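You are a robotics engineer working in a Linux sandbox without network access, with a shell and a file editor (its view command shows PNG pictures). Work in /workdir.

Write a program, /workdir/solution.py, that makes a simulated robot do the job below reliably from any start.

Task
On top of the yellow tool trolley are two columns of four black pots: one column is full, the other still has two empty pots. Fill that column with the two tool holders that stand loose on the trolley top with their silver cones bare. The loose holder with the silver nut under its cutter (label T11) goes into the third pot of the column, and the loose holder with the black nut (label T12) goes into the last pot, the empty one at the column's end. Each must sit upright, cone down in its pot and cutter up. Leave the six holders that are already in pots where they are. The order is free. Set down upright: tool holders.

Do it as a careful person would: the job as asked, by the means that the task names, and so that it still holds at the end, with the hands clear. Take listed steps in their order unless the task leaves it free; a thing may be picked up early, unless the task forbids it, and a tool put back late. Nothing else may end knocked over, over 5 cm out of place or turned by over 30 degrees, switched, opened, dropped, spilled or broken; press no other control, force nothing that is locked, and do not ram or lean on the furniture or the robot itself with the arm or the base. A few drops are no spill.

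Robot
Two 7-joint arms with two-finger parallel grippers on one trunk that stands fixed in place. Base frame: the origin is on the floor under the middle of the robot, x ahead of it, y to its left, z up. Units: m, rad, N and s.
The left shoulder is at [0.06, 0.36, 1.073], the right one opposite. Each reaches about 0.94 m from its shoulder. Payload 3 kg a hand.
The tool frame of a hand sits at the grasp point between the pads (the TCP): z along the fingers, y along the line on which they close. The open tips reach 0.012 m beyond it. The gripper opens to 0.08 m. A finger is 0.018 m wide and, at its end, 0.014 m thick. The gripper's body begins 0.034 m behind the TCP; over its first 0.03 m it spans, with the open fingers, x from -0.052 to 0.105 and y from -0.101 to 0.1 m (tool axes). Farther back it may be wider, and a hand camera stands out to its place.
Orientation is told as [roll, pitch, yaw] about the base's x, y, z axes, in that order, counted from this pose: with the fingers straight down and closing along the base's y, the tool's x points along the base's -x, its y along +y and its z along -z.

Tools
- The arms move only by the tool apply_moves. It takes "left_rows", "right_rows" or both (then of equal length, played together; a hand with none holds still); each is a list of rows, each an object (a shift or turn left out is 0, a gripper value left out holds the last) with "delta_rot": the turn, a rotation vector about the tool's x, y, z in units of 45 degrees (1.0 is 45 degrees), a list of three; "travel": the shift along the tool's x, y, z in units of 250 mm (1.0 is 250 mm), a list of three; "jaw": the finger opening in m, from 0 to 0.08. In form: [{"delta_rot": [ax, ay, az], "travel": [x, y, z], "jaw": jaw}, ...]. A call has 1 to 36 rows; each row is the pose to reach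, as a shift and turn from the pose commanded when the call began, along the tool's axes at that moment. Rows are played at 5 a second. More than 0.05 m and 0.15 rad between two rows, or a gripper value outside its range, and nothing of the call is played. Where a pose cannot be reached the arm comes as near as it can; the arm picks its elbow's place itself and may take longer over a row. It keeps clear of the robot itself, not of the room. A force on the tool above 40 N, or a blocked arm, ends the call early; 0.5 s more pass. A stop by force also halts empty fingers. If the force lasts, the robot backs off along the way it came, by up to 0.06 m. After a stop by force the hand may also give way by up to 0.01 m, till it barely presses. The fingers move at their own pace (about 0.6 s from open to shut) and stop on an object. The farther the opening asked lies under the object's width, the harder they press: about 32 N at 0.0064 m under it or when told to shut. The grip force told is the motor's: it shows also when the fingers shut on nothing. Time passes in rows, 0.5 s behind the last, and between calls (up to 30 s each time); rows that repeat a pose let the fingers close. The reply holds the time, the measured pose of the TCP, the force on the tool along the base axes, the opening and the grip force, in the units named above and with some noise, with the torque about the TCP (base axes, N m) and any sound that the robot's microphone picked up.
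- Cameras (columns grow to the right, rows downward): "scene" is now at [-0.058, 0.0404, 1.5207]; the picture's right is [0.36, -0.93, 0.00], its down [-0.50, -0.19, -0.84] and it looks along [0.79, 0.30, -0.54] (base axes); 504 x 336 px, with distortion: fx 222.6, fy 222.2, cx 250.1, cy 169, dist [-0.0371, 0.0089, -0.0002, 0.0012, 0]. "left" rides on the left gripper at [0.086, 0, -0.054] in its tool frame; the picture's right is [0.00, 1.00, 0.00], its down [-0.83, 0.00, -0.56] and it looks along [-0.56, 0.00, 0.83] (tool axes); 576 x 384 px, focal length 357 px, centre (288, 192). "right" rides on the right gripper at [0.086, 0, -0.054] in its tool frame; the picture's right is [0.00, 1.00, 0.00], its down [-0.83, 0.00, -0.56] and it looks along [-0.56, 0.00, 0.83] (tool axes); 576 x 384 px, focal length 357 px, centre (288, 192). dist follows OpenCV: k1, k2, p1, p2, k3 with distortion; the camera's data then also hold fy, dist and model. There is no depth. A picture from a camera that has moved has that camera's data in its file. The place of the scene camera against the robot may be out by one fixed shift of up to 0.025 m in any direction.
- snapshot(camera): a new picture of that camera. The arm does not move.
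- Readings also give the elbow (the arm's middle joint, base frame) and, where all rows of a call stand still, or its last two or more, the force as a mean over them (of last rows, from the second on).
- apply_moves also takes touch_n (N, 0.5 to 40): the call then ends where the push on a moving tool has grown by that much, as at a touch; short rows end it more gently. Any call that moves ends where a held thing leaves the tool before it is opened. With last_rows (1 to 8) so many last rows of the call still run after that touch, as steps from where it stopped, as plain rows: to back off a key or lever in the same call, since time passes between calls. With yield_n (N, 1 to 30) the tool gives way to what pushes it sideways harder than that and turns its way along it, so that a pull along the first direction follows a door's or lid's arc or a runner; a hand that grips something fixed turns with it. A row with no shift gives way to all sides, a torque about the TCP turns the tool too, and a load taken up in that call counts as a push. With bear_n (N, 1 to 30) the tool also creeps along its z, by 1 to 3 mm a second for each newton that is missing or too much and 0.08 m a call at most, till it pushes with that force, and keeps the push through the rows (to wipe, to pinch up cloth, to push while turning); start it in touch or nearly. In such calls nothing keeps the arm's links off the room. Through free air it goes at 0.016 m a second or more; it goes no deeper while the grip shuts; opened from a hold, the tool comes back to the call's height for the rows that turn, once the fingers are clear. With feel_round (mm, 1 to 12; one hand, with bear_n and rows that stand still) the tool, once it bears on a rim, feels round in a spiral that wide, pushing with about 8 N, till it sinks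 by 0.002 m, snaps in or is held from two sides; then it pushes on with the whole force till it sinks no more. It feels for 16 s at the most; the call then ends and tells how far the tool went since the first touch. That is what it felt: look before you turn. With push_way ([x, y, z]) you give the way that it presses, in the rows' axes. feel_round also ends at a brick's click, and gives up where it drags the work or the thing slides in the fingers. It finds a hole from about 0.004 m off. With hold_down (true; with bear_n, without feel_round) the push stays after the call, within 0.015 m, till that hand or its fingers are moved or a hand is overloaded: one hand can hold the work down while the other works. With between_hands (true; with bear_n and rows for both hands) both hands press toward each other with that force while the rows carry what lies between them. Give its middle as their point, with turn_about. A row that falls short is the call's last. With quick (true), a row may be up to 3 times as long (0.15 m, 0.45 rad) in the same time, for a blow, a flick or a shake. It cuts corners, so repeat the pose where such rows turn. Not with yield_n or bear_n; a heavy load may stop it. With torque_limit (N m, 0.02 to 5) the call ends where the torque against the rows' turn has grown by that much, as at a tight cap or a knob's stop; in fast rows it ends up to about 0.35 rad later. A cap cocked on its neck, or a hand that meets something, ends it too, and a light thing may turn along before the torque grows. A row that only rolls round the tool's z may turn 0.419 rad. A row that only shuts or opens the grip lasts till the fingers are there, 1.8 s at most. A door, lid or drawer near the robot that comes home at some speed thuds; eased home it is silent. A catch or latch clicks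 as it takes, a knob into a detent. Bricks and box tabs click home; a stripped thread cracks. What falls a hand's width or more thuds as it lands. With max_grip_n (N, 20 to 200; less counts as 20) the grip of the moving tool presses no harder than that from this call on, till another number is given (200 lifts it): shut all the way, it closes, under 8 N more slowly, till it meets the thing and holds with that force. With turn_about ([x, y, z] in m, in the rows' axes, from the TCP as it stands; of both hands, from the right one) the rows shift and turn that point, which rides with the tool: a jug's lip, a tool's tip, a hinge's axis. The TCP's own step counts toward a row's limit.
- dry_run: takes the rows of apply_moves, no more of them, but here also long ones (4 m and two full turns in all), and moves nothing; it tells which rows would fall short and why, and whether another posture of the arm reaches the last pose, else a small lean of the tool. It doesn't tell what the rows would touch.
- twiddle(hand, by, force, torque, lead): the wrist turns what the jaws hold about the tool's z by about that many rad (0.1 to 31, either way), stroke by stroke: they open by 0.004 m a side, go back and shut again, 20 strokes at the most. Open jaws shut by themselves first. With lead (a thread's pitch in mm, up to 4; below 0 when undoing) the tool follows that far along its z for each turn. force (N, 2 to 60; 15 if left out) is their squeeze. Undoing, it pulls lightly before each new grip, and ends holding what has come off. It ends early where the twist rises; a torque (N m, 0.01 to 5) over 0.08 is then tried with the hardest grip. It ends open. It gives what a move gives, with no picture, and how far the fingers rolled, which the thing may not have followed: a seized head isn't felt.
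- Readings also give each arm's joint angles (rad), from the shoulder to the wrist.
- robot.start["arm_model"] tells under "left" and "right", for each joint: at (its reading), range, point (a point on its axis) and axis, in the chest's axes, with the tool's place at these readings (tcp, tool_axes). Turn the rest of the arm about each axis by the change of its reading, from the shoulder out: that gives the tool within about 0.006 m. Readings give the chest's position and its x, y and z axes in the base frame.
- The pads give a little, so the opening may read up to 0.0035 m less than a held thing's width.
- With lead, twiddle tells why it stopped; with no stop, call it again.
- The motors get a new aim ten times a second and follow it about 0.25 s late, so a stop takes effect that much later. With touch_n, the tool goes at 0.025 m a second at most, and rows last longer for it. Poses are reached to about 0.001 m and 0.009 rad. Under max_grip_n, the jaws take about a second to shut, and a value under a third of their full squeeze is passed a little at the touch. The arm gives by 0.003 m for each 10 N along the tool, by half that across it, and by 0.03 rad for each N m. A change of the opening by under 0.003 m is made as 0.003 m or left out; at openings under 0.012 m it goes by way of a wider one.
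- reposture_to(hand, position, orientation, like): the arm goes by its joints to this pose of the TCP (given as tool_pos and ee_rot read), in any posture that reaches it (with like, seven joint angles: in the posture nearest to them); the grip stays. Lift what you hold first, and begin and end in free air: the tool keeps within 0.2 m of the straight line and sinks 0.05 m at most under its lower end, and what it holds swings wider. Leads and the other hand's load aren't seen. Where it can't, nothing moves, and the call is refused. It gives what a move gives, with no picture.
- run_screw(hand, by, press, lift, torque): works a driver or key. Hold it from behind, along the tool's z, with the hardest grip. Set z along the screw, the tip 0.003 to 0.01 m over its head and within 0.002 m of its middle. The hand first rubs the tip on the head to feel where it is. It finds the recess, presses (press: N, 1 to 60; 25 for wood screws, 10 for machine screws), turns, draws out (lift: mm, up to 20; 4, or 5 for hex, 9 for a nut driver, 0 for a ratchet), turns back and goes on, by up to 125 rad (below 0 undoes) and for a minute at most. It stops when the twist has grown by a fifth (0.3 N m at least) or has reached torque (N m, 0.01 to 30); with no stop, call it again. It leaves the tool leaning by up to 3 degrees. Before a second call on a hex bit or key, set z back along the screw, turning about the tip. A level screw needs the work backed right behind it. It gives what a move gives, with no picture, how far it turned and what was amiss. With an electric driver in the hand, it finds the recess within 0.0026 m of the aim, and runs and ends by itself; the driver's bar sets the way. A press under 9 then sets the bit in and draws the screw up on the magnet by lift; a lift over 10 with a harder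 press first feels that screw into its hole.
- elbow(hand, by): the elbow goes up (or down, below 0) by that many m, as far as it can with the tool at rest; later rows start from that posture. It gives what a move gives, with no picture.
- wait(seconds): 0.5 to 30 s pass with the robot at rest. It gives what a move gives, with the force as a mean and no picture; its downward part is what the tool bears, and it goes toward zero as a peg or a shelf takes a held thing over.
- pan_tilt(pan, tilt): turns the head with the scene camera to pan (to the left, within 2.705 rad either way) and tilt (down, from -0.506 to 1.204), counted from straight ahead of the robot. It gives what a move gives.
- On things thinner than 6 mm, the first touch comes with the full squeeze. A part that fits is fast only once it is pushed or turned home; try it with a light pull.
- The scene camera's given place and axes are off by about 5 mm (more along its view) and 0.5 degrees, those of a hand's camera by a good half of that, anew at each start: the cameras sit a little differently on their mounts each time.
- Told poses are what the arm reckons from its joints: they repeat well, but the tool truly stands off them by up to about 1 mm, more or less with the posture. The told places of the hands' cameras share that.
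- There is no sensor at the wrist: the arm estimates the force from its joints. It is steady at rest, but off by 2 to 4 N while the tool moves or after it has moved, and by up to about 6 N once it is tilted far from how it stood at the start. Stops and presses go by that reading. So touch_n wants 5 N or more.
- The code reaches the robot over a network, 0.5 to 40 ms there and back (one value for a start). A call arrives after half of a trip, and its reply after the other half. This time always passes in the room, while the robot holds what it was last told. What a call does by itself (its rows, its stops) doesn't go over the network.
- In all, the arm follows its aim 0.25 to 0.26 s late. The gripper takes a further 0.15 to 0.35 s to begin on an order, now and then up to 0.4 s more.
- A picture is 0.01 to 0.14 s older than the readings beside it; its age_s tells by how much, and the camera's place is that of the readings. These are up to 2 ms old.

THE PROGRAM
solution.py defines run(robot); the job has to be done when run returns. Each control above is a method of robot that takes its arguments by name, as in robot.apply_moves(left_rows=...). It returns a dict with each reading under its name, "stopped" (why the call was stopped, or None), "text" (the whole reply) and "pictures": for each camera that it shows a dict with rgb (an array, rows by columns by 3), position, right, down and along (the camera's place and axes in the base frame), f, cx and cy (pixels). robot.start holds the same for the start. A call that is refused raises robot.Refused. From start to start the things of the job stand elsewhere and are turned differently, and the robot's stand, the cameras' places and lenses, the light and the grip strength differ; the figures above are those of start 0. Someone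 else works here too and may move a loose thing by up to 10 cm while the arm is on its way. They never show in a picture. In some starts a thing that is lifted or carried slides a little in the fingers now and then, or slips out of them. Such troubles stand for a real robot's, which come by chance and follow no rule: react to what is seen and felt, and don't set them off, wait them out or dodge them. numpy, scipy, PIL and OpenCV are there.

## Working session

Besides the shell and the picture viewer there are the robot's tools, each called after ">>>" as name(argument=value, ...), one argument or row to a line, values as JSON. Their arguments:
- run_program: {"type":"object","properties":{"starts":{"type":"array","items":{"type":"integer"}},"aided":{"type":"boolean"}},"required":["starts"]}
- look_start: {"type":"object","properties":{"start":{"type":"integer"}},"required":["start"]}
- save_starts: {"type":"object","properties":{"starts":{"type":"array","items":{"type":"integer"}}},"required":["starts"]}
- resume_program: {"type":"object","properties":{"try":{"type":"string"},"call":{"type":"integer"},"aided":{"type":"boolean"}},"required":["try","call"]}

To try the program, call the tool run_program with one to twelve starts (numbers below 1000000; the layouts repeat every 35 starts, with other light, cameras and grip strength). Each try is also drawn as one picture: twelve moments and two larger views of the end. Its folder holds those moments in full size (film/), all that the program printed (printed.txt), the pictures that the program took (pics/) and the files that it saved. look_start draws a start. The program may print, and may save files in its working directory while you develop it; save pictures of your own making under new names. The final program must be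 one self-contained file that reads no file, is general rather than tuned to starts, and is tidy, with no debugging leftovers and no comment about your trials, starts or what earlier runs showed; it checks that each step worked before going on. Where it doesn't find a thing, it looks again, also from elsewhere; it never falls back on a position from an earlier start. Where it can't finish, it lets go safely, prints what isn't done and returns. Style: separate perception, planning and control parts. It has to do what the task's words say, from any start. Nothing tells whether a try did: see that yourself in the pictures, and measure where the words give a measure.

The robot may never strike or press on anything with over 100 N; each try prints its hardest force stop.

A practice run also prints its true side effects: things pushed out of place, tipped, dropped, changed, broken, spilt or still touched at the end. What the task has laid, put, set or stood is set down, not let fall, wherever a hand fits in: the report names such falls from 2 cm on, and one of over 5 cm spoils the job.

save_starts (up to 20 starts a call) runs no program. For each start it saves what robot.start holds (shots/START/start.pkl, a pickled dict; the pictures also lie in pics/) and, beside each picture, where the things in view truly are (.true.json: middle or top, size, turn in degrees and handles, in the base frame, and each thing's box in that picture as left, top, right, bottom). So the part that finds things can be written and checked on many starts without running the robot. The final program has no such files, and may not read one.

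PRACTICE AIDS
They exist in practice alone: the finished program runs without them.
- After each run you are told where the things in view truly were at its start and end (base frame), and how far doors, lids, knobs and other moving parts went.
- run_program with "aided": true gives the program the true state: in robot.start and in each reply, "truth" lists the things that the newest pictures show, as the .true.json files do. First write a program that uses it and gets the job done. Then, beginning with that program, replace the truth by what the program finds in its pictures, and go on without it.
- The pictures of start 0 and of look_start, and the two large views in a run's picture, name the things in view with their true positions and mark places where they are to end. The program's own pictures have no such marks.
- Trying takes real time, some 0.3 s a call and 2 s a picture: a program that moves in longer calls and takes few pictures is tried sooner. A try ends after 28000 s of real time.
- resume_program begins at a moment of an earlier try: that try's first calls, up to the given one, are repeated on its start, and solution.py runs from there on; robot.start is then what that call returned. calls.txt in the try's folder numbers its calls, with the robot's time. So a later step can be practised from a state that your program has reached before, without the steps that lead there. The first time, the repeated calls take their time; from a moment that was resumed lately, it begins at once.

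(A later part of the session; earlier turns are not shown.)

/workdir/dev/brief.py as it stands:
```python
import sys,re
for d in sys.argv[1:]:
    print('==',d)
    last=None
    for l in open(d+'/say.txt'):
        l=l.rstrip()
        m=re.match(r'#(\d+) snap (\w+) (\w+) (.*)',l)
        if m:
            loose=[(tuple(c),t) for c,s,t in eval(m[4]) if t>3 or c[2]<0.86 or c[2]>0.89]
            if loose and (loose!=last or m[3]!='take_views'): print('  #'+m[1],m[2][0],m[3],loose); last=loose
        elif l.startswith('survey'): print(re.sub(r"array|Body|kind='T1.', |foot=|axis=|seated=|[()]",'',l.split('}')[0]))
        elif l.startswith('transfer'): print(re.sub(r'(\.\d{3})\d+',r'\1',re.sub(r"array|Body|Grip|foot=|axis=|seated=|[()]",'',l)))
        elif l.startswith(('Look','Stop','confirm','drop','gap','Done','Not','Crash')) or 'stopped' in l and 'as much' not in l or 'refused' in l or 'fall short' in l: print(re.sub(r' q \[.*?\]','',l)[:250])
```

>>> run_program(
  starts=[14,15,17,18,19,20,21,22,23,24],
)

```text
start 14: the program ran to its end; ended at 157 s after 90 calls; force stops 0; side effects: none; picture: runs/011_start14/film.png
truly, at the start (base frame, m): tool holder middle [0.909, 0.113, 0.858], turned 56.0 degrees; tool trolley pot top [0.742, 0.248, 0.784], turned -135.0 degrees; tool holder middle [0.695, 0.026, 0.863], turned 179.0 degrees; tool trolley pot top [0.665, 0.17, 0.784], turned -135.0 degrees; tool holder middle [0.566, 0.269, 0.877], turned -135.0 degrees; tool holder middle [0.643, 0.347, 0.872], turned -135.0 degrees; tool holder middle [0.721, 0.424, 0.868], turned -135.0 degrees; tool holder middle [0.82, 0.325, 0.863], turned -135.0 degrees; tool holder middle [0.799, 0.502, 0.863], turned -135.0 degrees; tool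 holder middle [0.898, 0.403, 0.881], turned -135.0 degrees
truly, at the end (base frame, m): tool holder middle [0.743, 0.248, 0.863], turned 145.0 degrees; tool trolley pot top [0.742, 0.248, 0.784], turned -135.0 degrees; tool holder middle [0.665, 0.17, 0.868], turned -176.0 degrees; tool trolley pot top [0.665, 0.17, 0.784], turned -135.0 degrees
Looking again, since the holder slipped.
Done: T11 and T12 sit in their pots.

start 15: the program ran to its end; ended at 116 s after 63 calls; force stops 0; side effects: none; picture: runs/011_start15/film.png
truly, at the start (base frame, m): tool holder middle [0.848, 0.168, 0.858], turned -156.0 degrees; tool trolley pot top [0.683, 0.301, 0.784], turned -135.0 degrees; tool holder middle [0.658, -0.002, 0.863], turned 171.0 degrees; tool trolley pot top [0.605, 0.224, 0.784], turned -135.0 degrees; tool holder middle [0.584, 0.4, 0.872], turned -135.0 degrees; tool holder middle [0.506, 0.323, 0.877], turned -135.0 degrees; tool holder middle [0.662, 0.478, 0.868], turned -135.0 degrees; tool holder middle [0.74, 0.556, 0.863], turned -135.0 degrees; tool holder middle [0.761, 0.379, 0.863], turned -135.0 degrees; tool holder middle [0.839, 0.457, 0.881], turned -135.0 degrees
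truly, at the end (base frame, m): tool holder middle [0.682, 0.301, 0.863], turned -59.0 degrees; tool trolley pot top [0.683, 0.301, 0.784], turned -135.0 degrees; tool holder middle [0.604, 0.225, 0.868], turned -179.0 degrees; tool trolley pot top [0.605, 0.224, 0.784], turned -135.0 degrees; tool holder middle [0.506, 0.323, 0.877], turned -135.0 degrees; tool holder middle [0.584, 0.4, 0.872], turned -135.0 degrees
Done: T11 and T12 sit in their pots.

start 17: the program ran to its end; ended at 602 s after 260 calls; force stops 0; side effects: holder tipped; picture: runs/011_start17/film.png
truly, at the start (base frame, m): tool holder middle [0.904, 0.132, 0.858], turned -109.0 degrees; tool trolley pot top [0.756, 0.233, 0.784], turned -135.0 degrees; tool holder middle [0.701, -0.037, 0.863], turned -179.0 degrees; tool trolley pot top [0.678, 0.155, 0.784], turned -135.0 degrees; tool holder middle [0.579, 0.254, 0.877], turned -135.0 degrees; tool holder middle [0.657, 0.332, 0.872], turned -135.0 degrees; tool holder middle [0.735, 0.409, 0.868], turned -135.0 degrees
truly, at the end (base frame, m): tool holder middle [0.881, 0.022, 0.811], turned 149.0 degrees; tool trolley pot top [0.756, 0.233, 0.784], turned -135.0 degrees; tool holder middle [0.679, 0.157, 0.868], turned -169.0 degrees; tool trolley pot top [0.678, 0.155, 0.784], turned -135.0 degrees
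Looking again, since the holder slipped.
Looking again, since the holder slipped.
Looking again, since the holder slipped.
Looking again, since the holder slipped.
Looking again, since the holder slipped.
Looking again, since the holder slipped.
Stopping: there is no safe way to take hold of what is left.
Not done: T11 is not in its pot.

start 18: the program ran to its end; ended at 112 s after 63 calls; force stops 0; side effects: none; picture: runs/011_start18/film.png
truly, at the start (base frame, m): tool holder middle [0.92, 0.209, 0.858], turned -168.0 degrees; tool trolley pot top [0.742, 0.318, 0.784], turned -135.0 degrees; tool holder middle [0.786, 0.071, 0.863], turned 140.0 degrees; tool trolley pot top [0.665, 0.241, 0.784], turned -135.0 degrees; tool holder middle [0.566, 0.34, 0.877], turned -135.0 degrees; tool holder middle [0.643, 0.417, 0.872], turned -135.0 degrees; tool holder middle [0.721, 0.495, 0.868], turned -135.0 degrees; tool holder middle [0.82, 0.396, 0.863], turned -135.0 degrees; tool holder middle [0.799, 0.573, 0.863], turned -135.0 degrees; tool holder middle [0.898, 0.474, 0.881], turned -135.0 degrees
truly, at the end (base frame, m): tool holder middle [0.743, 0.318, 0.863], turned -86.0 degrees; tool trolley pot top [0.742, 0.318, 0.784], turned -135.0 degrees; tool holder middle [0.665, 0.24, 0.868], turned 156.0 degrees; tool trolley pot top [0.665, 0.241, 0.784], turned -135.0 degrees; tool holder middle [0.566, 0.34, 0.877], turned -135.0 degrees
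Done: T11 and T12 sit in their pots.

start 19: the program ran to its end; ended at 200 s after 112 calls; force stops 0; side effects: none; picture: runs/011_start19/film.png
truly, at the start (base frame, m): tool holder middle [0.826, 0.322, 0.858], turned -152.0 degrees; tool trolley pot top [0.724, 0.337, 0.784], turned -135.0 degrees; tool holder middle [0.577, 0.133, 0.863], turned 90.0 degrees; tool trolley pot top [0.646, 0.259, 0.784], turned -135.0 degrees; tool holder middle [0.547, 0.358, 0.877], turned -135.0 degrees; tool holder middle [0.625, 0.436, 0.872], turned -135.0 degrees; tool holder middle [0.703, 0.513, 0.868], turned -135.0 degrees; tool holder middle [0.802, 0.414, 0.863], turned -135.0 degrees
truly, at the end (base frame, m): tool holder middle [0.724, 0.338, 0.863], turned -140.0 degrees; tool trolley pot top [0.724, 0.337, 0.784], turned -135.0 degrees; tool holder middle [0.646, 0.26, 0.868], turned 89.0 degrees; tool trolley pot top [0.646, 0.259, 0.784], turned -135.0 degrees; tool holder middle [0.547, 0.358, 0.877], turned -135.0 degrees; tool holder middle [0.625, 0.436, 0.872], turned -135.0 degrees
Looking again, since the holder slipped.
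Looking again, since the holder slipped.
Done: T11 and T12 sit in their pots.

start 20: the program ran to its end; ended at 118 s after 63 calls; force stops 0; side effects: none; picture: runs/011_start20/film.png
truly, at the start (base frame, m): tool holder middle [0.686, 0.034, 0.858], turned 108.0 degrees; tool trolley pot top [0.81, 0.222, 0.784], turned 135.0 degrees; tool holder middle [0.622, 0.327, 0.863], turned -60.0 degrees; tool trolley pot top [0.733, 0.3, 0.784], turned 135.0 degrees; tool holder middle [0.888, 0.144, 0.863], turned 135.0 degrees; tool holder middle [0.966, 0.066, 0.881], turned 135.0 degrees
truly, at the end (base frame, m): tool holder middle [0.809, 0.221, 0.863], turned 114.0 degrees; tool trolley pot top [0.81, 0.222, 0.784], turned 135.0 degrees; tool holder middle [0.733, 0.3, 0.868], turned -58.0 degrees; tool trolley pot top [0.733, 0.3, 0.784], turned 135.0 degrees
Done: T11 and T12 sit in their pots.

start 21: the program ran to its end; ended at 117 s after 63 calls; force stops 0; side effects: none; picture: runs/011_start21/film.png
truly, at the start (base frame, m): tool holder middle [0.817, 0.243, 0.858], turned -89.0 degrees; tool trolley pot top [0.665, 0.284, 0.784], turned -135.0 degrees; tool holder middle [0.574, 0.04, 0.863], turned 112.0 degrees; tool trolley pot top [0.588, 0.206, 0.784], turned -135.0 degrees; tool holder middle [0.489, 0.305, 0.877], turned -135.0 degrees; tool holder middle [0.566, 0.383, 0.872], turned -135.0 degrees; tool holder middle [0.644, 0.46, 0.868], turned -135.0 degrees; tool holder middle [0.743, 0.361, 0.863], turned -135.0 degrees
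truly, at the end (base frame, m): tool holder middle [0.665, 0.284, 0.863], turned -59.0 degrees; tool trolley pot top [0.665, 0.284, 0.784], turned -135.0 degrees; tool holder middle [0.586, 0.207, 0.868], turned 115.0 degrees; tool holder middle [0.566, 0.383, 0.872], turned -135.0 degrees; tool holder middle [0.489, 0.305, 0.877], turned -135.0 degrees; tool holder middle [0.644, 0.46, 0.868], turned -135.0 degrees
Done: T11 and T12 sit in their pots.

start 22: the program ran to its end; ended at 113 s after 62 calls; force stops 0; side effects: none; picture: runs/011_start22/film.png
truly, at the start (base frame, m): tool holder middle [0.911, -0.149, 0.858], turned -85.0 degrees; tool trolley pot top [0.875, 0.03, 0.784], turned 180.0 degrees; tool holder middle [0.638, -0.062, 0.863], turned 71.0 degrees; tool trolley pot top [0.765, 0.03, 0.784], turned 180.0 degrees; tool holder middle [0.765, 0.17, 0.877], turned 180.0 degrees; tool holder middle [0.875, 0.17, 0.872], turned 180.0 degrees
truly, at the end (base frame, m): tool holder middle [0.876, 0.029, 0.863], turned -55.0 degrees; tool trolley pot top [0.875, 0.03, 0.784], turned 180.0 degrees; tool holder middle [0.766, 0.03, 0.868], turned 63.0 degrees; tool trolley pot top [0.765, 0.03, 0.784], turned 180.0 degrees
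Done: T11 and T12 sit in their pots.

start 23: the program ran to its end; ended at 118 s after 64 calls; force stops 0; side effects: none; picture: runs/011_start23/film.png
truly, at the start (base frame, m): tool holder middle [0.791, 0.254, 0.858], turned 78.0 degrees; tool trolley pot top [0.701, 0.288, 0.784], turned -135.0 degrees; tool holder middle [0.579, 0.071, 0.863], turned -24.0 degrees; tool trolley pot top [0.624, 0.211, 0.784], turned -135.0 degrees; tool holder middle [0.525, 0.31, 0.877], turned -135.0 degrees; tool holder middle [0.602, 0.387, 0.872], turned -135.0 degrees; tool holder middle [0.68, 0.465, 0.868], turned -135.0 degrees; tool holder middle [0.779, 0.366, 0.863], turned -135.0 degrees; tool holder middle [0.758, 0.543, 0.863], turned -135.0 degrees; tool holder middle [0.857, 0.444, 0.881], turned -135.0 degrees
truly, at the end (base frame, m): tool holder middle [0.701, 0.289, 0.863], turned 100.0 degrees; tool trolley pot top [0.701, 0.288, 0.784], turned -135.0 degrees; tool holder middle [0.622, 0.21, 0.868], turned -24.0 degrees; tool holder middle [0.525, 0.31, 0.877], turned -135.0 degrees; tool holder middle [0.602, 0.387, 0.872], turned -135.0 degrees
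Done: T11 and T12 sit in their pots.

start 24: the program ran to its end; ended at 129 s after 71 calls; force stops 0; side effects: none; picture: runs/011_start24/film.png
truly, at the start (base frame, m): tool holder middle [0.826, 0.277, 0.858], turned 41.0 degrees; tool trolley pot top [0.678, 0.312, 0.784], turned -135.0 degrees; tool holder middle [0.575, 0.161, 0.863], turned 138.0 degrees; tool trolley pot top [0.6, 0.234, 0.784], turned -135.0 degrees; tool holder middle [0.501, 0.333, 0.877], turned -135.0 degrees; tool holder middle [0.579, 0.411, 0.872], turned -135.0 degrees; tool holder middle [0.657, 0.489, 0.868], turned -135.0 degrees; tool holder middle [0.756, 0.39, 0.863], turned -135.0 degrees
truly, at the end (base frame, m): tool holder middle [0.677, 0.311, 0.863], turned 83.0 degrees; tool trolley pot top [0.678, 0.312, 0.784], turned -135.0 degrees; tool holder middle [0.602, 0.235, 0.868], turned 135.0 degrees; tool trolley pot top [0.6, 0.234, 0.784], turned -135.0 degrees; tool holder middle [0.501, 0.333, 0.877], turned -135.0 degrees; tool holder middle [0.579, 0.411, 0.872], turned -135.0 degrees
Looking again, since the holder slipped.
Done: T11 and T12 sit in their pots.
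```

```bash
cd /workdir && cp solution.py /tmp/solution_011.py; python3 dev/brief.py runs/011_start17 runs/011_start19 runs/011_start14 runs/011_start24 | cut -c1-220
```

```text
== runs/011_start17
survey 4 {'T12': [ 0.7009, -0.037 ,  0.779 ], [0., 0., 1.], False, 'T11': [0.9044, 0.1314, 0.779 ], [0., 0., 1.], False
transfer left 0.017 tilt=50, height=0.118, drawback=0.0, width=0.046, flipped=False, drags=False 0.392 kind='T11', [0.756 , 0.232, 0.784 ], [0., 0., 1.], True
confirm True [('T12', 0.0, 0.0), ('T11', 1.0, 49.0)]
confirm True [('T12', 0.0, 0.0), ('T11', 0.98, 65.0)]
confirm True [('T12', 0.0, 0.0), ('T11', 1.0, 39.0)]
#26 45.2 apply_moves left  [0.9047, 0.1313, 1.0007] [0.0, -0.875, 0.389] F [1.1, -0.1, 1.1] M [0.3, 0.16, -0.1] w 0.038 0.0 stopped in row 7 (left hand): the held thing left the tool; the commanded pose is now the measur
Looking again, since the holder slipped.
survey 4 {'T12': [ 0.7015, -0.0369,  0.7792], [0., 0., 1.], False, 'T11': [0.9043, 0.1331, 0.7792], [0., 0., 1.], False
transfer left 0.017 tilt=50, height=0.118, drawback=0.0, width=0.046, flipped=False, drags=False 0.392 kind='T11', [0.756, 0.232, 0.784], [0., 0., 1.], True
confirm True [('T12', 0.0, 0.0), ('T11', 1.0, 49.0)]
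confirm True [('T12', 0.0, 0.0), ('T11', 0.98, 65.0)]
confirm True [('T12', 0.0, 0.0), ('T11', 1.0, 40.0)]
#52 89.3 apply_moves left  [0.9045, 0.1336, 0.9967] [0.002, -0.874, 0.391] F [0.2, 0.6, -0.5] M [0.17, -0.12, -0.12] w 0.0 17.4 stopped in row 6 (left hand): the held thing left the tool; the commanded pose is now the me
Looking again, since the holder slipped.
survey 4 {'T12': [ 0.7017, -0.0369,  0.7794], [0., 0., 1.], False, 'T11': [0.8827, 0.1128, 0.8119], [ 0.6956,  0.7183, -0.0125], False
transfer left -0.010 tilt=110, height=0.018, drawback=0.008, width=0.031, flipped=True, drags=True 0.523 kind='T11', [0.813, 0.041 , 0.811], [ 0.695,  0.718, -0.012], False
confirm True [('T12', 0.0, 0.0), ('T11', 0.9, 69.0)]
confirm True [('T12', 0.0, 0.0), ('T11', 0.82, 71.0)]
#78 154.8 apply_moves left  [0.8258, 0.0528, 0.8304] [0.166, 0.34, -2.279] F [-0.2, -0.5, 3.3] M [0.03, 0.15, -0.16] w 0.0 16.9 stopped in row 7 (left hand): the held thing left the tool; the commanded pose is now the me
Looking again, since the holder slipped.
survey 4 {'T12': [ 0.7013, -0.037 ,  0.7788], [0., 0., 1.], False, 'T11': [0.8518, 0.0342, 0.8094], [ 0.5153,  0.857 , -0.0011], False
transfer left -0.004 tilt=105, height=0.074, drawback=0.0, width=0.062, flipped=True, drags=False 0.698 kind='T11', [0.762, 0.002, 0.809], [ 0.515,  0.857 , -0.001], False
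confirm True [('T12', 0.0, 0.0), ('T11', 0.93, 67.0)]
confirm True [('T12', 0.0, 0.0), ('T11', 0.91, 106.0)]
gap 0.00278195719962393
survey 4 {'T12': [ 0.7017, -0.037 ,  0.7793], [0., 0., 1.], False, 'T11': [ 0.7649, -0.0001,  0.8101], [0.5164, 0.8564, 0.0003], False
transfer left 0.002 tilt=90, height=0.074, drawback=0.0, width=0.062, flipped=True, drags=False 0.959 kind='T11', [0.608, 0.041, 0.779], [0., 0., 1.], False
confirm True [('T12', 1.0, 29.0), ('T11', 0.97, 59.0)]
confirm True [('T12', 0.0, 0.0), ('T11', 0.96, 103.0)]
#129 268.5 apply_moves left  [0.8027, 0.0646, 0.9055] [0.068, 0.0, -2.108] F [0.9, -0.5, 0.6] M [0.02, -0.09, -0.05] w 0.0116 1.1 stopped in row 5 (left hand): the held thing left the tool; the commanded pose is now the 
Looking again, since the holder slipped.
survey 4 {'T12': [ 0.7015, -0.0371,  0.7787], [0., 0., 1.], False, 'T11': [ 0.7664, -0.0011,  0.8096], [0.5152, 0.8571, 0.0005], False
transfer left 0.003 tilt=90, height=0.074, drawback=0.0, width=0.062, flipped=True, drags=False 0.959 kind='T11', [0.608, 0.041, 0.778], [0., 0., 1.], False
confirm True [('T12', 1.0, 29.0), ('T11', 0.98, 58.0)]
confirm True [('T12', 0.0, 0.0), ('T11', 0.96, 102.0)]
#153 318.8 apply_moves left  [0.8038, 0.0621, 0.8959] [0.07, -0.005, -2.108] F [-1.2, -1.3, 0.2] M [0.22, -0.16, -0.17] w 0.0 17.0 stopped in row 5 (left hand): the held thing left the tool; the commanded pose is now the
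Looking again, since the holder slipped.
survey 4 {'T12': [ 0.7015, -0.0371,  0.7787], [0., 0., 1.], False, 'T11': [0.7525, 0.0077, 0.8093], [0.5157, 0.8568, 0.0033], False
transfer left -0.007 tilt=90, height=0.074, drawback=0.0, width=0.062, flipped=True, drags=False 1.003 kind='T11', [0.608, 0.041, 0.778], [0., 0., 1.], False
confirm True [('T12', 1.0, 28.0), ('T11', 1.0, 57.0)]
confirm True [('T12', 0.0, 0.0), ('T11', 0.98, 101.0)]
#177 368.0 apply_moves left  [0.7903, 0.0714, 0.8908] [0.023, 0.003, -2.115] F [-0.1, -1.9, 1.0] M [0.26, -0.14, -0.1] w 0.0 14.2 stopped in row 5 (left hand): the held thing left the tool; the commanded pose is now the 
Looking again, since the holder slipped.
survey 4 {'T12': [ 0.7015, -0.0372,  0.7788], [0., 0., 1.], False, 'T11': [ 0.8409, -0.0465,  0.8091], [0.5228, 0.8524, 0.007 ], False
transfer right 0.018 tilt=50, height=0.118, drawback=0.0, width=0.046, flipped=False, drags=False 0.916 kind='T12', [0.678, 0.154, 0.783], [0., 0., 1.], True
confirm True [('T12', 1.0, 94.0), ('T11', 0.62, 73.0)]
confirm True [('T12', 1.0, 93.0), ('T11', 0.58, 81.0)]
confirm True [('T12', 1.0, 46.0), ('T11', 0.79, 61.0)]
gap 0.00030123117167102365
survey 4 {'T12': [0.678 , 0.1547, 0.7842], [0., 0., 1.], True, 'T11': [ 0.8387, -0.0458,  0.8113], [ 0.5391,  0.8422, -0.0094], False
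survey 4 {'T12': [0.6779, 0.1545, 0.7841], [0., 0., 1.], True
survey 6 {'T11': [ 0.8411, -0.0462,  0.8081], [0.5225, 0.8525, 0.0122], False, 'T12': [0.6782, 0.1548, 0.7838], [0., 0., 1.], True
survey 6 {'T12': [0.6783, 0.1549, 0.7837], [0., 0., 1.], True, 'T11': [ 0.8411, -0.0464,  0.8078], [0.5228, 0.8523, 0.0156], False
Stopping: there is no safe way to take hold of what is left.
Not done: T11 is not in its pot.
== runs/011_start19
survey 4 {'T12': [0.5761, 0.1337, 0.7804], [0., 0., 1.], False, 'T11': [0.8255, 0.3223, 0.7804], [0., 0., 1.], False
transfer left 0.016 tilt=50, height=0.118, drawback=0.0, width=0.046, flipped=False, drags=False 1.439 kind='T11', [0.723, 0.336, 0.785], [0., 0., 1.], True
confirm True [('T12', 0.0, 0.0), ('T11', 0.96, 75.0)]
confirm True [('T12', 0.0, 0.0), ('T11', 0.99, 84.0)]
confirm True [('T12', 0.0, 0.0), ('T11', 1.0, 54.0)]
#26 45.0 apply_moves left  [0.8243, 0.3223, 0.9661] [-0.005, -0.878, 1.445] F [-0.1, -1.3, -1.1] M [0.22, -0.08, 0.18] w 0.0271 0.0 stopped in row 5 (left hand): the held thing left the tool; the commanded pose is now th
Looking again, since the holder slipped.
survey 4 {'T12': [0.5766, 0.133 , 0.7796], [0., 0., 1.], False, 'T11': [0.823 , 0.3243, 0.7796], [0., 0., 1.], False
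transfer left 0.016 tilt=50, height=0.118, drawback=0.0, width=0.046, flipped=False, drags=False 1.439 kind='T11', [0.723, 0.336, 0.784], [0., 0., 1.], True
confirm True [('T12', 0.0, 0.0), ('T11', 0.99, 76.0)]
confirm True [('T12', 0.0, 0.0), ('T11', 0.98, 80.0)]
confirm True [('T12', 0.0, 0.0), ('T11', 0.98, 54.0)]
gap 0.00040093563601339977
transfer right 0.018 tilt=50, height=0.118, drawback=0.0, width=0.046, flipped=False, drags=False 1.178 kind='T12', [0.646, 0.259 , 0.784], [0., 0., 1.], True
confirm True [('T12', 0.96, 57.0), ('T11', 0.93, 27.0)]
confirm True [('T12', 1.0, 61.0), ('T11', 0.9, 10.0)]
confirm True [('T12', 0.92, 51.0), ('T11', 0.0, 2.0)]
#69 121.9 apply_moves right  [0.5779, 0.132, 0.9985] [-0.002, -0.874, 1.173] F [-0.8, 0.0, -1.9] M [0.4, -0.17, -0.15] w 0.0081 0.0 stopped in row 7 (right hand): the held thing left the tool; the commanded pose is now t
Looking again, since the holder slipped.
survey 4 {'T11': [0.724 , 0.3366, 0.7847], [0., 0., 1.], True, 'T12': [0.5795, 0.1331, 0.7797], [0., 0., 1.], False
transfer right 0.018 tilt=50, height=0.118, drawback=0.0, width=0.046, flipped=False, drags=False 1.178 kind='T12', [0.646, 0.258, 0.784], [0., 0., 1.], True
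confirm True [('T11', 0.79, 29.0), ('T12', 1.0, 59.0)]
confirm True [('T11', 1.0, 8.0), ('T12', 0.99, 67.0)]
confirm True [('T11', 0.0, 1.0), ('T12', 0.88, 51.0)]
gap 0.0003002338984700037
survey 4 {'T11': [0.724 , 0.3364, 0.785 ], [0., 0., 1.], True, 'T12': [0.6461, 0.2587, 0.785 ], [0., 0., 1.], True
Done: T11 and T12 sit in their pots.
== runs/011_start14
survey 4 {'T12': [0.6952, 0.0263, 0.7801], [0., 0., 1.], False, 'T11': [0.9086, 0.1126, 0.7801], [0., 0., 1.], False
transfer left 0.014 tilt=43, height=0.121, drawback=0.002, width=0.046, flipped=False, drags=False -0.261 kind='T11', [0.742, 0.247, 0.785], [0., 0., 1.], True
confirm True [('T12', 1.0, 1.0), ('T11', 1.0, 20.0)]
confirm True [('T12', 0.0, 0.0), ('T11', 1.0, 32.0)]
confirm True [('T12', 0.0, 0.0), ('T11', 1.0, 42.0)]
#27 43.5 apply_moves left  [0.9076, 0.1123, 0.9818] [0.0, -0.754, -0.265] F [0.7, 0.5, -0.1] M [-0.08, 0.05, -0.02] w 0.0 21.9 stopped in row 5 (left hand): the held thing left the tool; the commanded pose is now the mea
Looking again, since the holder slipped.
survey 4 {'T12': [0.6952, 0.0263, 0.7797], [0., 0., 1.], False, 'T11': [0.908 , 0.1121, 0.7797], [0., 0., 1.], False
transfer left 0.014 tilt=43, height=0.121, drawback=0.002, width=0.046, flipped=False, drags=False -0.261 kind='T11', [0.742, 0.247, 0.784], [0., 0., 1.], True
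confirm True [('T12', 1.0, 4.0), ('T11', 0.95, 22.0)]
confirm True [('T12', 0.0, 0.0), ('T11', 1.0, 32.0)]
confirm True [('T12', 0.0, 0.0), ('T11', 1.0, 43.0)]
gap 0.00010090821458286214
transfer right 0.018 tilt=50, height=0.118, drawback=0.0, width=0.046, flipped=False, drags=False 0.916 kind='T12', [0.664, 0.169, 0.784], [0., 0., 1.], True
confirm True [('T12', 0.99, 87.0), ('T11', 0.94, 35.0)]
confirm True [('T12', 0.97, 69.0), ('T11', 1.0, 25.0)]
confirm True [('T12', 1.0, 44.0), ('T11', 1.0, 9.0)]
gap 9.948120036018526e-05
survey 4 {'T11': [0.7425, 0.2478, 0.7848], [0., 0., 1.], True, 'T12': [0.6648, 0.1699, 0.7848], [0., 0., 1.], True
Done: T11 and T12 sit in their pots.
== runs/011_start24
survey 4 {'T12': [0.576 , 0.1609, 0.7789], [0., 0., 1.], False, 'T11': [0.8267, 0.2777, 0.7789], [0., 0., 1.], False
transfer left 0.017 tilt=50, height=0.118, drawback=0.0, width=0.046, flipped=False, drags=False 1.047 kind='T11', [0.679 , 0.312, 0.783], [0., 0., 1.], True
confirm True [('T12', 0.0, 0.0), ('T11', 0.95, 62.0)]
confirm True [('T12', 0.0, 0.0), ('T11', 1.0, 67.0)]
confirm True [('T12', 0.0, 0.0), ('T11', 0.97, 34.0)]
#27 48.3 apply_moves left  [0.6782, 0.3123, 0.9926] [-0.003, -0.868, 1.792] F [-3.0, 0.9, 1.3] M [-0.04, -0.22, -0.05] w 0.0377 0.0 stopped in row 12 (left hand): the held thing left the tool; the commanded pose is now t
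Looking again, since the holder slipped.
survey 4 {'T11': [0.6782, 0.312 , 0.7848], [0., 0., 1.], True, 'T12': [0.5753, 0.1606, 0.7798], [0., 0., 1.], False
transfer right 0.018 tilt=50, height=0.118, drawback=0.0, width=0.046, flipped=False, drags=False 1.308 kind='T12', [0.600, 0.234, 0.784], [0., 0., 1.], True
confirm True [('T11', 0.92, 37.0), ('T12', 1.0, 35.0)]
confirm True [('T11', 1.0, 14.0), ('T12', 1.0, 53.0)]
confirm True [('T11', 0.89, 9.0), ('T12', 1.0, 55.0)]
gap -0.0004005102969724117
survey 4 {'T11': [0.6788, 0.3123, 0.7851], [0., 0., 1.], True, 'T12': [0.6012, 0.2344, 0.7851], [0., 0., 1.], True
Done: T11 and T12 sit in their pots.
```

View /workdir/runs/011_start17/film.png

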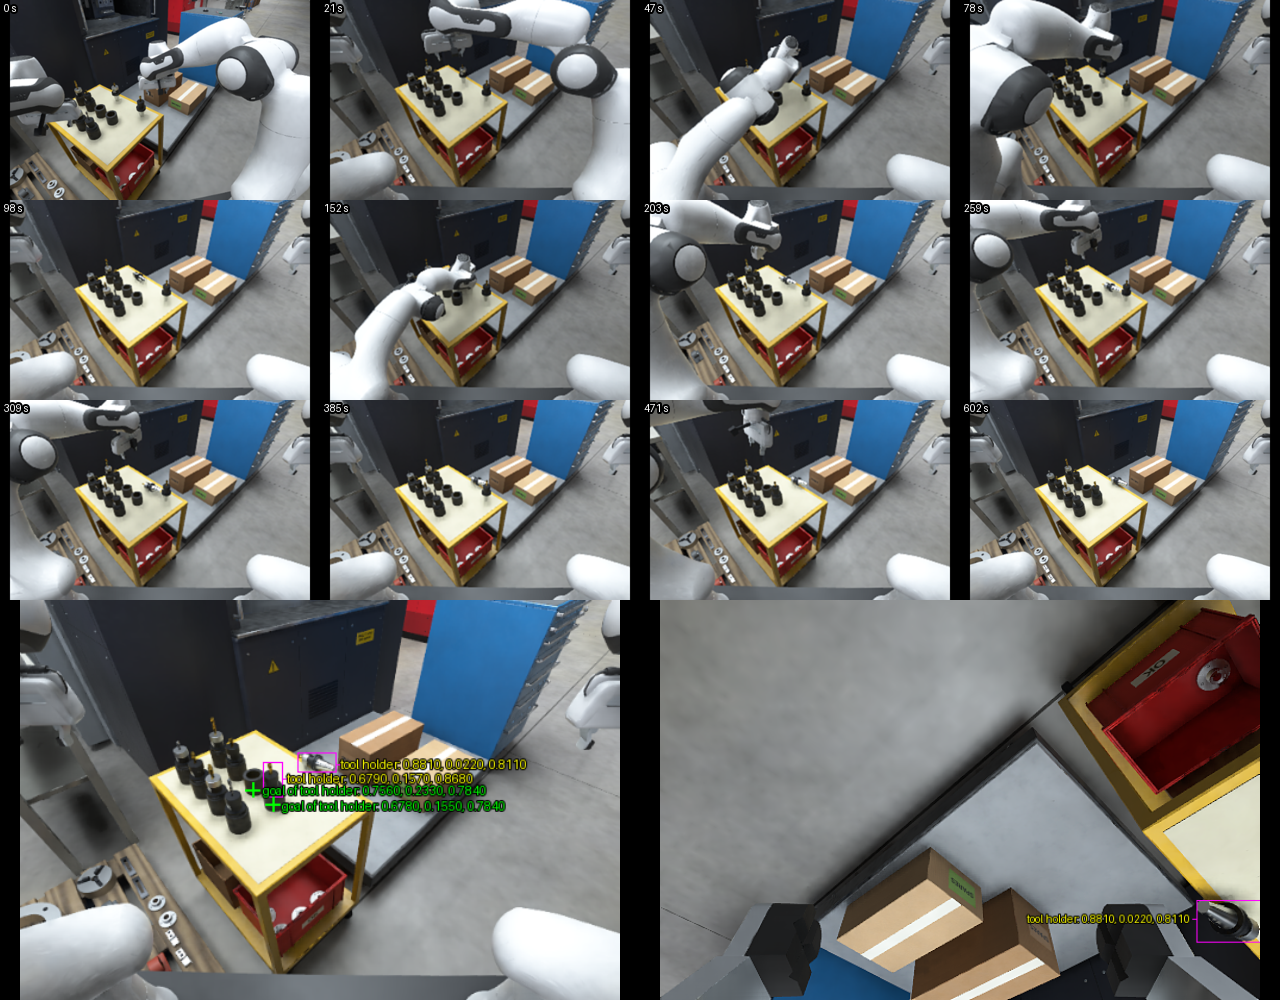

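```bash
cd /workdir && grep -E "^#(2[4-7]|5[0-3]|7[3-9]|9[89]|10[0-6]|12[5-9]|15[1-3]|17[5-7]|20[0-6]) " runs/011_start17/say.txt | sed 's/ q \[[^]]*\]//' | cut -c1-230; cat runs/011_start17/printed.txt | tail -5; ls runs/011_start17
```

```text
#24 snap left close_in []
#25 43.6 apply_moves left  [0.9046, 0.132, 0.8977] [0.005, -0.873, 0.387] F [0.0, -0.2, -0.2] M [0.27, 0.21, -0.13] w 0.048 22.1  
#26 45.2 apply_moves left  [0.9047, 0.1313, 1.0007] [0.0, -0.875, 0.389] F [1.1, -0.1, 1.1] M [0.3, 0.16, -0.1] w 0.038 0.0 stopped in row 7 (left hand): the held thing left the tool; the commanded pose is now the measured one 
#27 snap left bring []
#50 85.6 apply_moves left  [0.9044, 0.1333, 0.8973] [-0.009, -0.876, 0.403] F [0.9, -0.2, 0.2] M [0.24, 0.09, -0.02] w 0.08 0.2  
#51 87.5 apply_moves left  [0.9043, 0.133, 0.8976] [-0.009, -0.876, 0.403] F [0.7, 0.3, 0.3] M [0.17, 0.19, -0.04] w 0.0476 22.4  
#52 89.3 apply_moves left  [0.9045, 0.1336, 0.9967] [0.002, -0.874, 0.391] F [0.2, 0.6, -0.5] M [0.17, -0.12, -0.12] w 0.0 17.4 stopped in row 6 (left hand): the held thing left the tool; the commanded pose is now the measured one
#53 snap left bring []
#73 snap left close_in []
#74 150.2 apply_moves left  [0.8949, 0.1261, 0.8098] [0.308, 0.353, -2.231] F [0.2, -0.7, 0.4] M [0.27, 0.01, 0.16] w 0.0796 0.1  
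#75 152.2 apply_moves left  [0.895, 0.1262, 0.8105] [0.307, 0.353, -2.232] F [1.6, -1.2, 1.2] M [0.33, 0.21, 0.06] w 0.0324 22.2  
#76 153.1 apply_moves left  [0.8951, 0.1255, 0.8243] [0.304, 0.349, -2.229] F [-2.3, -1.9, -4.6] M [0.3, 0.07, 0.06] w 0.0324 22.9  
#77 snap left bring []
#78 154.8 apply_moves left  [0.8258, 0.0528, 0.8304] [0.166, 0.34, -2.279] F [-0.2, -0.5, 3.3] M [0.03, 0.15, -0.16] w 0.0 16.9 stopped in row 7 (left hand): the held thing left the tool; the commanded pose is now the measured one
#79 snap left bring []
#98 207.2 apply_moves left  [0.8594, 0.0928, 0.8778] [0.347, 0.249, -2.023] F [0.7, -0.1, -0.4] M [0.29, 0.09, -0.13] w 0.08 0.2  
#99 snap left close_in []
#100 209.2 apply_moves left  [0.887, 0.0981, 0.8145] [0.347, 0.256, -2.016] F [0.5, -0.9, -0.6] M [0.13, 0.09, -0.01] w 0.08 0.0  
#101 211.0 apply_moves left  [0.8874, 0.0981, 0.8153] [0.349, 0.258, -2.016] F [-0.9, -0.3, 2.4] M [0.21, 0.14, -0.01] w 0.0624 21.4  
#102 213.8 apply_moves left  [0.8875, 0.0986, 0.9979] [0.342, 0.255, -2.017] F [-0.8, -1.0, -9.3] M [0.18, -0.05, -0.09] w 0.0616 21.4  
#103 snap left bring []
#104 217.1 apply_moves left  [0.8001, 0.0649, 0.8397] [0.03, 0.265, -2.103] F [0.5, -2.2, -10.2] M [0.34, 0.0, -0.1] w 0.0616 20.9  
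#105 snap left bring []
#106 219.2 apply_moves left {'touch_n': 8.0} [0.7998, 0.0645, 0.8172] [0.023, 0.262, -2.105] F [0.3, -0.5, -8.2] M [-0.01, 0.0, 0.04] w 0.0616 21.1 stopped in row 8 (left hand): the force on the tool changed by as much as was aske
#125 262.9 apply_moves left  [0.7982, 0.0662, 0.8864] [0.072, -0.005, -2.119] F [-0.1, -1.2, 0.3] M [0.17, -0.16, 0.0] w 0.0796 0.0  
#126 snap left close_in []
#127 264.9 apply_moves left  [0.8023, 0.064, 0.8165] [0.065, 0.0, -2.11] F [-0.9, -0.7, 1.0] M [0.12, -0.24, -0.01] w 0.0796 0.1  
#128 266.6 apply_moves left  [0.8021, 0.0642, 0.8166] [0.066, 0.0, -2.11] F [-1.0, -0.2, 1.1] M [0.03, -0.25, -0.02] w 0.0624 22.3  
#129 268.5 apply_moves left  [0.8027, 0.0646, 0.9055] [0.068, 0.0, -2.108] F [0.9, -0.5, 0.6] M [0.02, -0.09, -0.05] w 0.0116 1.1 stopped in row 5 (left hand): the held thing left the tool; the commanded pose is now the measured o
#151 315.5 apply_moves left  [0.8035, 0.0625, 0.8158] [0.068, -0.005, -2.11] F [0.4, -0.8, 0.7] M [0.09, 0.06, -0.01] w 0.08 0.0  
#152 317.3 apply_moves left  [0.8041, 0.0615, 0.8161] [0.071, -0.003, -2.11] F [-0.2, -0.8, 0.6] M [0.02, 0.02, 0.0] w 0.0624 21.9  
#153 318.8 apply_moves left  [0.8038, 0.0621, 0.8959] [0.07, -0.005, -2.108] F [-1.2, -1.3, 0.2] M [0.22, -0.16, -0.17] w 0.0 17.0 stopped in row 5 (left hand): the held thing left the tool; the commanded pose is now the measured 
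#175 363.9 apply_moves left  [0.79, 0.0719, 0.8149] [0.03, 0.002, -2.115] F [-0.4, -1.5, 0.7] M [0.2, -0.12, 0.13] w 0.08 0.1  
#176 366.2 apply_moves left  [0.7901, 0.0719, 0.8153] [0.03, 0.002, -2.115] F [0.3, -0.4, 0.9] M [0.05, -0.09, 0.09] w 0.0624 22.0  
#177 368.0 apply_moves left  [0.7903, 0.0714, 0.8908] [0.023, 0.003, -2.115] F [-0.1, -1.9, 1.0] M [0.26, -0.14, -0.1] w 0.0 14.2 stopped in row 5 (left hand): the held thing left the tool; the commanded pose is now the measured o
#200 snap right close_in []
#201 428.8 apply_moves right  [0.7006, -0.0365, 0.8976] [0.002, -0.873, 0.916] F [0.4, 2.0, 0.0] M [-0.11, 0.01, -0.04] w 0.08 0.1  
#202 430.6 apply_moves right  [0.7008, -0.0369, 0.8978] [0.007, -0.873, 0.913] F [0.3, 2.7, 0.8] M [0.08, 0.19, -0.27] w 0.0476 21.4  
#203 432.6 apply_moves right  [0.7001, -0.0361, 0.9981] [-0.002, -0.873, 0.918] F [-0.3, 1.1, -10.5] M [0.21, 0.1, 0.03] w 0.0476 21.7  
#204 snap right bring []
#205 435.1 apply_moves right  [0.6787, 0.1546, 0.9927] [0.0, -0.867, 1.088] F [-1.6, 1.2, -10.5] M [0.0, 0.06, -0.07] w 0.0476 22.3  
#206 snap right bring []
Looking again, since the holder slipped.
Looking again, since the holder slipped.
Looking again, since the holder slipped.
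Stopping: there is no safe way to take hold of what is left.
Not done: T11 is not in its pot.
calls.txt
film
film.png
log.pkl
pics
printed.txt
say.txt
solution.py
```

```bash
cd /workdir && for d in runs/00[678]_* runs/011_*; do n=$(grep -c "held thing left" $d/say.txt); g=$(grep -oE "w 0\.04[5-8][0-9]* [0-9.]+" $d/say.txt | head -1); echo "$d slips=$n $g $(grep 'held thing left' $d/say.txt | sed -E 's/^#[0-9]+ [0-9.]+ apply_moves (l|r)[a-z]* +\[[-0-9.]+, [-0-9.]+, ([0-9.]+)\].* w ([0-9.]+) .*in row ([0-9]+).*/\1 z\2 w\3 r\4;/' | tr '\n' ' ')"; done
```

```text
runs/006_start0 slips=1 w 0.0479 32.0 40.8 move left [0.8979 0.2357 1.0025] [ 0.1  0.4 -1.5] [-0.001  0.002  0.002] stopped in row 6 (left hand): the held thing left the tool; the commanded pose is now the measured one F [2.  0.1 0.9] M [-0.11  0.27  0.12] w 0.0 25.4 q [0.747, 1.21, -1.011, 0.953, 0.103, 0.916, 1.251]  ['stopped in row 6 (left hand): the held thing left the tool; the commanded pose is now the measured one'] 
runs/006_start1 slips=3 w 0.0478 34.1 75.6 move right [ 0.5331 -0.3851  0.9657] [  0.    0.2 -38.3] [-0.003 -0.001 -0.002] stopped in row 4 (right hand): the held thing left the tool; the commanded pose is now the measured one F [ 1.3 -1.4  1.5] M [-0.1   0.09 -0.12] w 0.0371 0.2 q [-0.407, 0.024, 0.094, 2.421, 1.038, 1.079, -2.325]  ['stopped in row 4 (right hand): the held thing left the tool; the commanded pose is now the measured one'] 106.7 move left [ 0.5324 -0.3838  0.9867] [  1.4   0.7 -17.3] [-0.001  0.003 -0.005] stopped in row 6 (left hand): the held thing left the tool; the commanded pose is now the measured one F [-0.3 -1.  -2.4] M [-0.07 -0.29  0.05] w 0.0184 0.0 q [1.527, 1.199, -0.899, 0.99, 0.143, 0.604, 0.97]  ['stopped in row 6 (left hand): the held thing left the tool; the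 commanded pose is now the measured one'] 137.7 move left [ 0.6342 -0.2698  1.0053] [1.2 0.4 1.3] [ 0.    -0.003  0.001] stopped in row 8 (left hand): the held thing left the tool; the commanded pose is now the measured one F [-1.8  0.5 -3.4] M [ 0.13 -0.39 -0.2 ] w 0.0365 0.0 q [1.47, 1.206, -1.054, 1.037, 0.187, 0.794, 1.14]  ['stopped in row 8 (left hand): the held thing left the tool; the commanded pose is now the measured one'] 
runs/006_start13 slips=0 w 0.0476 41.9 
runs/006_start16 slips=1 w 0.0479 31.2 43.3 move left [0.9379 0.1612 0.9739] [  0.2   0.5 -30.1] [-0.001  0.002 -0.001] stopped in row 5 (left hand): the held thing left the tool; the commanded pose is now the measured one F [ 1.4 -0.6 -1. ] M [ 0.02 -0.05 -0.01] w 0.0 2.1 q [0.503, 1.141, -0.483, 0.874, -0.325, 0.545, 1.058]  ['stopped in row 5 (left hand): the held thing left the tool; the commanded pose is now the measured one'] 
runs/006_start2 slips=2 w 0.0477 24.0 45.3 move left [0.814  0.2596 0.9707] [ -0.2   0.9 -33.3] [-0.    -0.001  0.001] stopped in row 5 (left hand): the held thing left the tool; the commanded pose is now the measured one F [ 2.9  0.5 -2.4] M [0.11 0.11 0.26] w 0.0 18.5 q [0.845, 1.196, -1.087, 1.054, 0.23, 1.299, 1.569]  ['stopped in row 5 (left hand): the held thing left the tool; the commanded pose is now the measured one'] 72.4 move left [0.8133 0.2596 1.0053] [0.1 0.2 1.3] [-0.004  0.001 -0.003] stopped in row 6 (left hand): the held thing left the tool; the commanded pose is now the measured one F [ 4.   1.  -3.4] M [0.19 0.24 0.27] w 0.0349 0.0 q [0.859, 1.206, -1.183, 1.018, 0.304, 1.361, 1.511]  ['stopped in row 6 (left hand): the held thing left the tool; the commanded pose is now the measured one'] 
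runs/006_start4 slips=0 w 0.0468 44.2 
runs/006_start6 slips=0 w 0.0477 28.3 
runs/006_start8 slips=0 w 0.047 40.7 
runs/007_start3 slips=1 w 0.047 29.0 l z1.0038 w0.0012 r7; 
runs/007_start4 slips=2 w 0.047 44.0 l z0.9931 w0.0 r6; l z0.988 w0.0 r6; 
runs/008_start0 slips=0 w 0.0479 32.3 
runs/008_start1 slips=0 w 0.0478 33.9 
runs/008_start10 slips=0 w 0.0477 40.4 
runs/008_start11 slips=0 w 0.0477 19.7 
runs/008_start12 slips=0 w 0.0478 26.3 
runs/008_start13 slips=0 w 0.0468 42.5 
runs/008_start2 slips=0 w 0.0473 23.8 
runs/008_start5 slips=0 w 0.0466 22.9 
runs/008_start6 slips=0 w 0.0479 27.8 
runs/008_start7 slips=0 w 0.0479 45.1 
runs/008_start8 slips=0 w 0.047 40.6 
runs/008_start9 slips=2 w 0.0478 37.0 l z0.9999 w0.0211 r2; l z0.9753 w0.0377 r5; 
runs/011_start14 slips=1 w 0.0478 27.3 l z0.9818 w0.0 r5; 
runs/011_start15 slips=0 w 0.0466 38.1 
runs/011_start17 slips=6 w 0.048 22.1 l z1.0007 w0.038 r7; l z0.9967 w0.0 r6; l z0.8304 w0.0 r7; l z0.9055 w0.0116 r5; l z0.8959 w0.0 r5; l z0.8908 w0.0 r5; 
runs/011_start18 slips=0 w 0.0479 26.2 
runs/011_start19 slips=2 w 0.0473 26.8 l z0.9661 w0.0271 r5; r z0.9985 w0.0081 r7; 
runs/011_start20 slips=0 w 0.0477 35.5 
runs/011_start21 slips=0 w 0.0475 25.7 
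runs/011_start22 slips=0 w 0.0479 34.7 
runs/011_start23 slips=0 w 0.0468 42.3 
runs/011_start24 slips=1 w 0.0477 32.8 l z0.9926 w0.0377 r12; 
```

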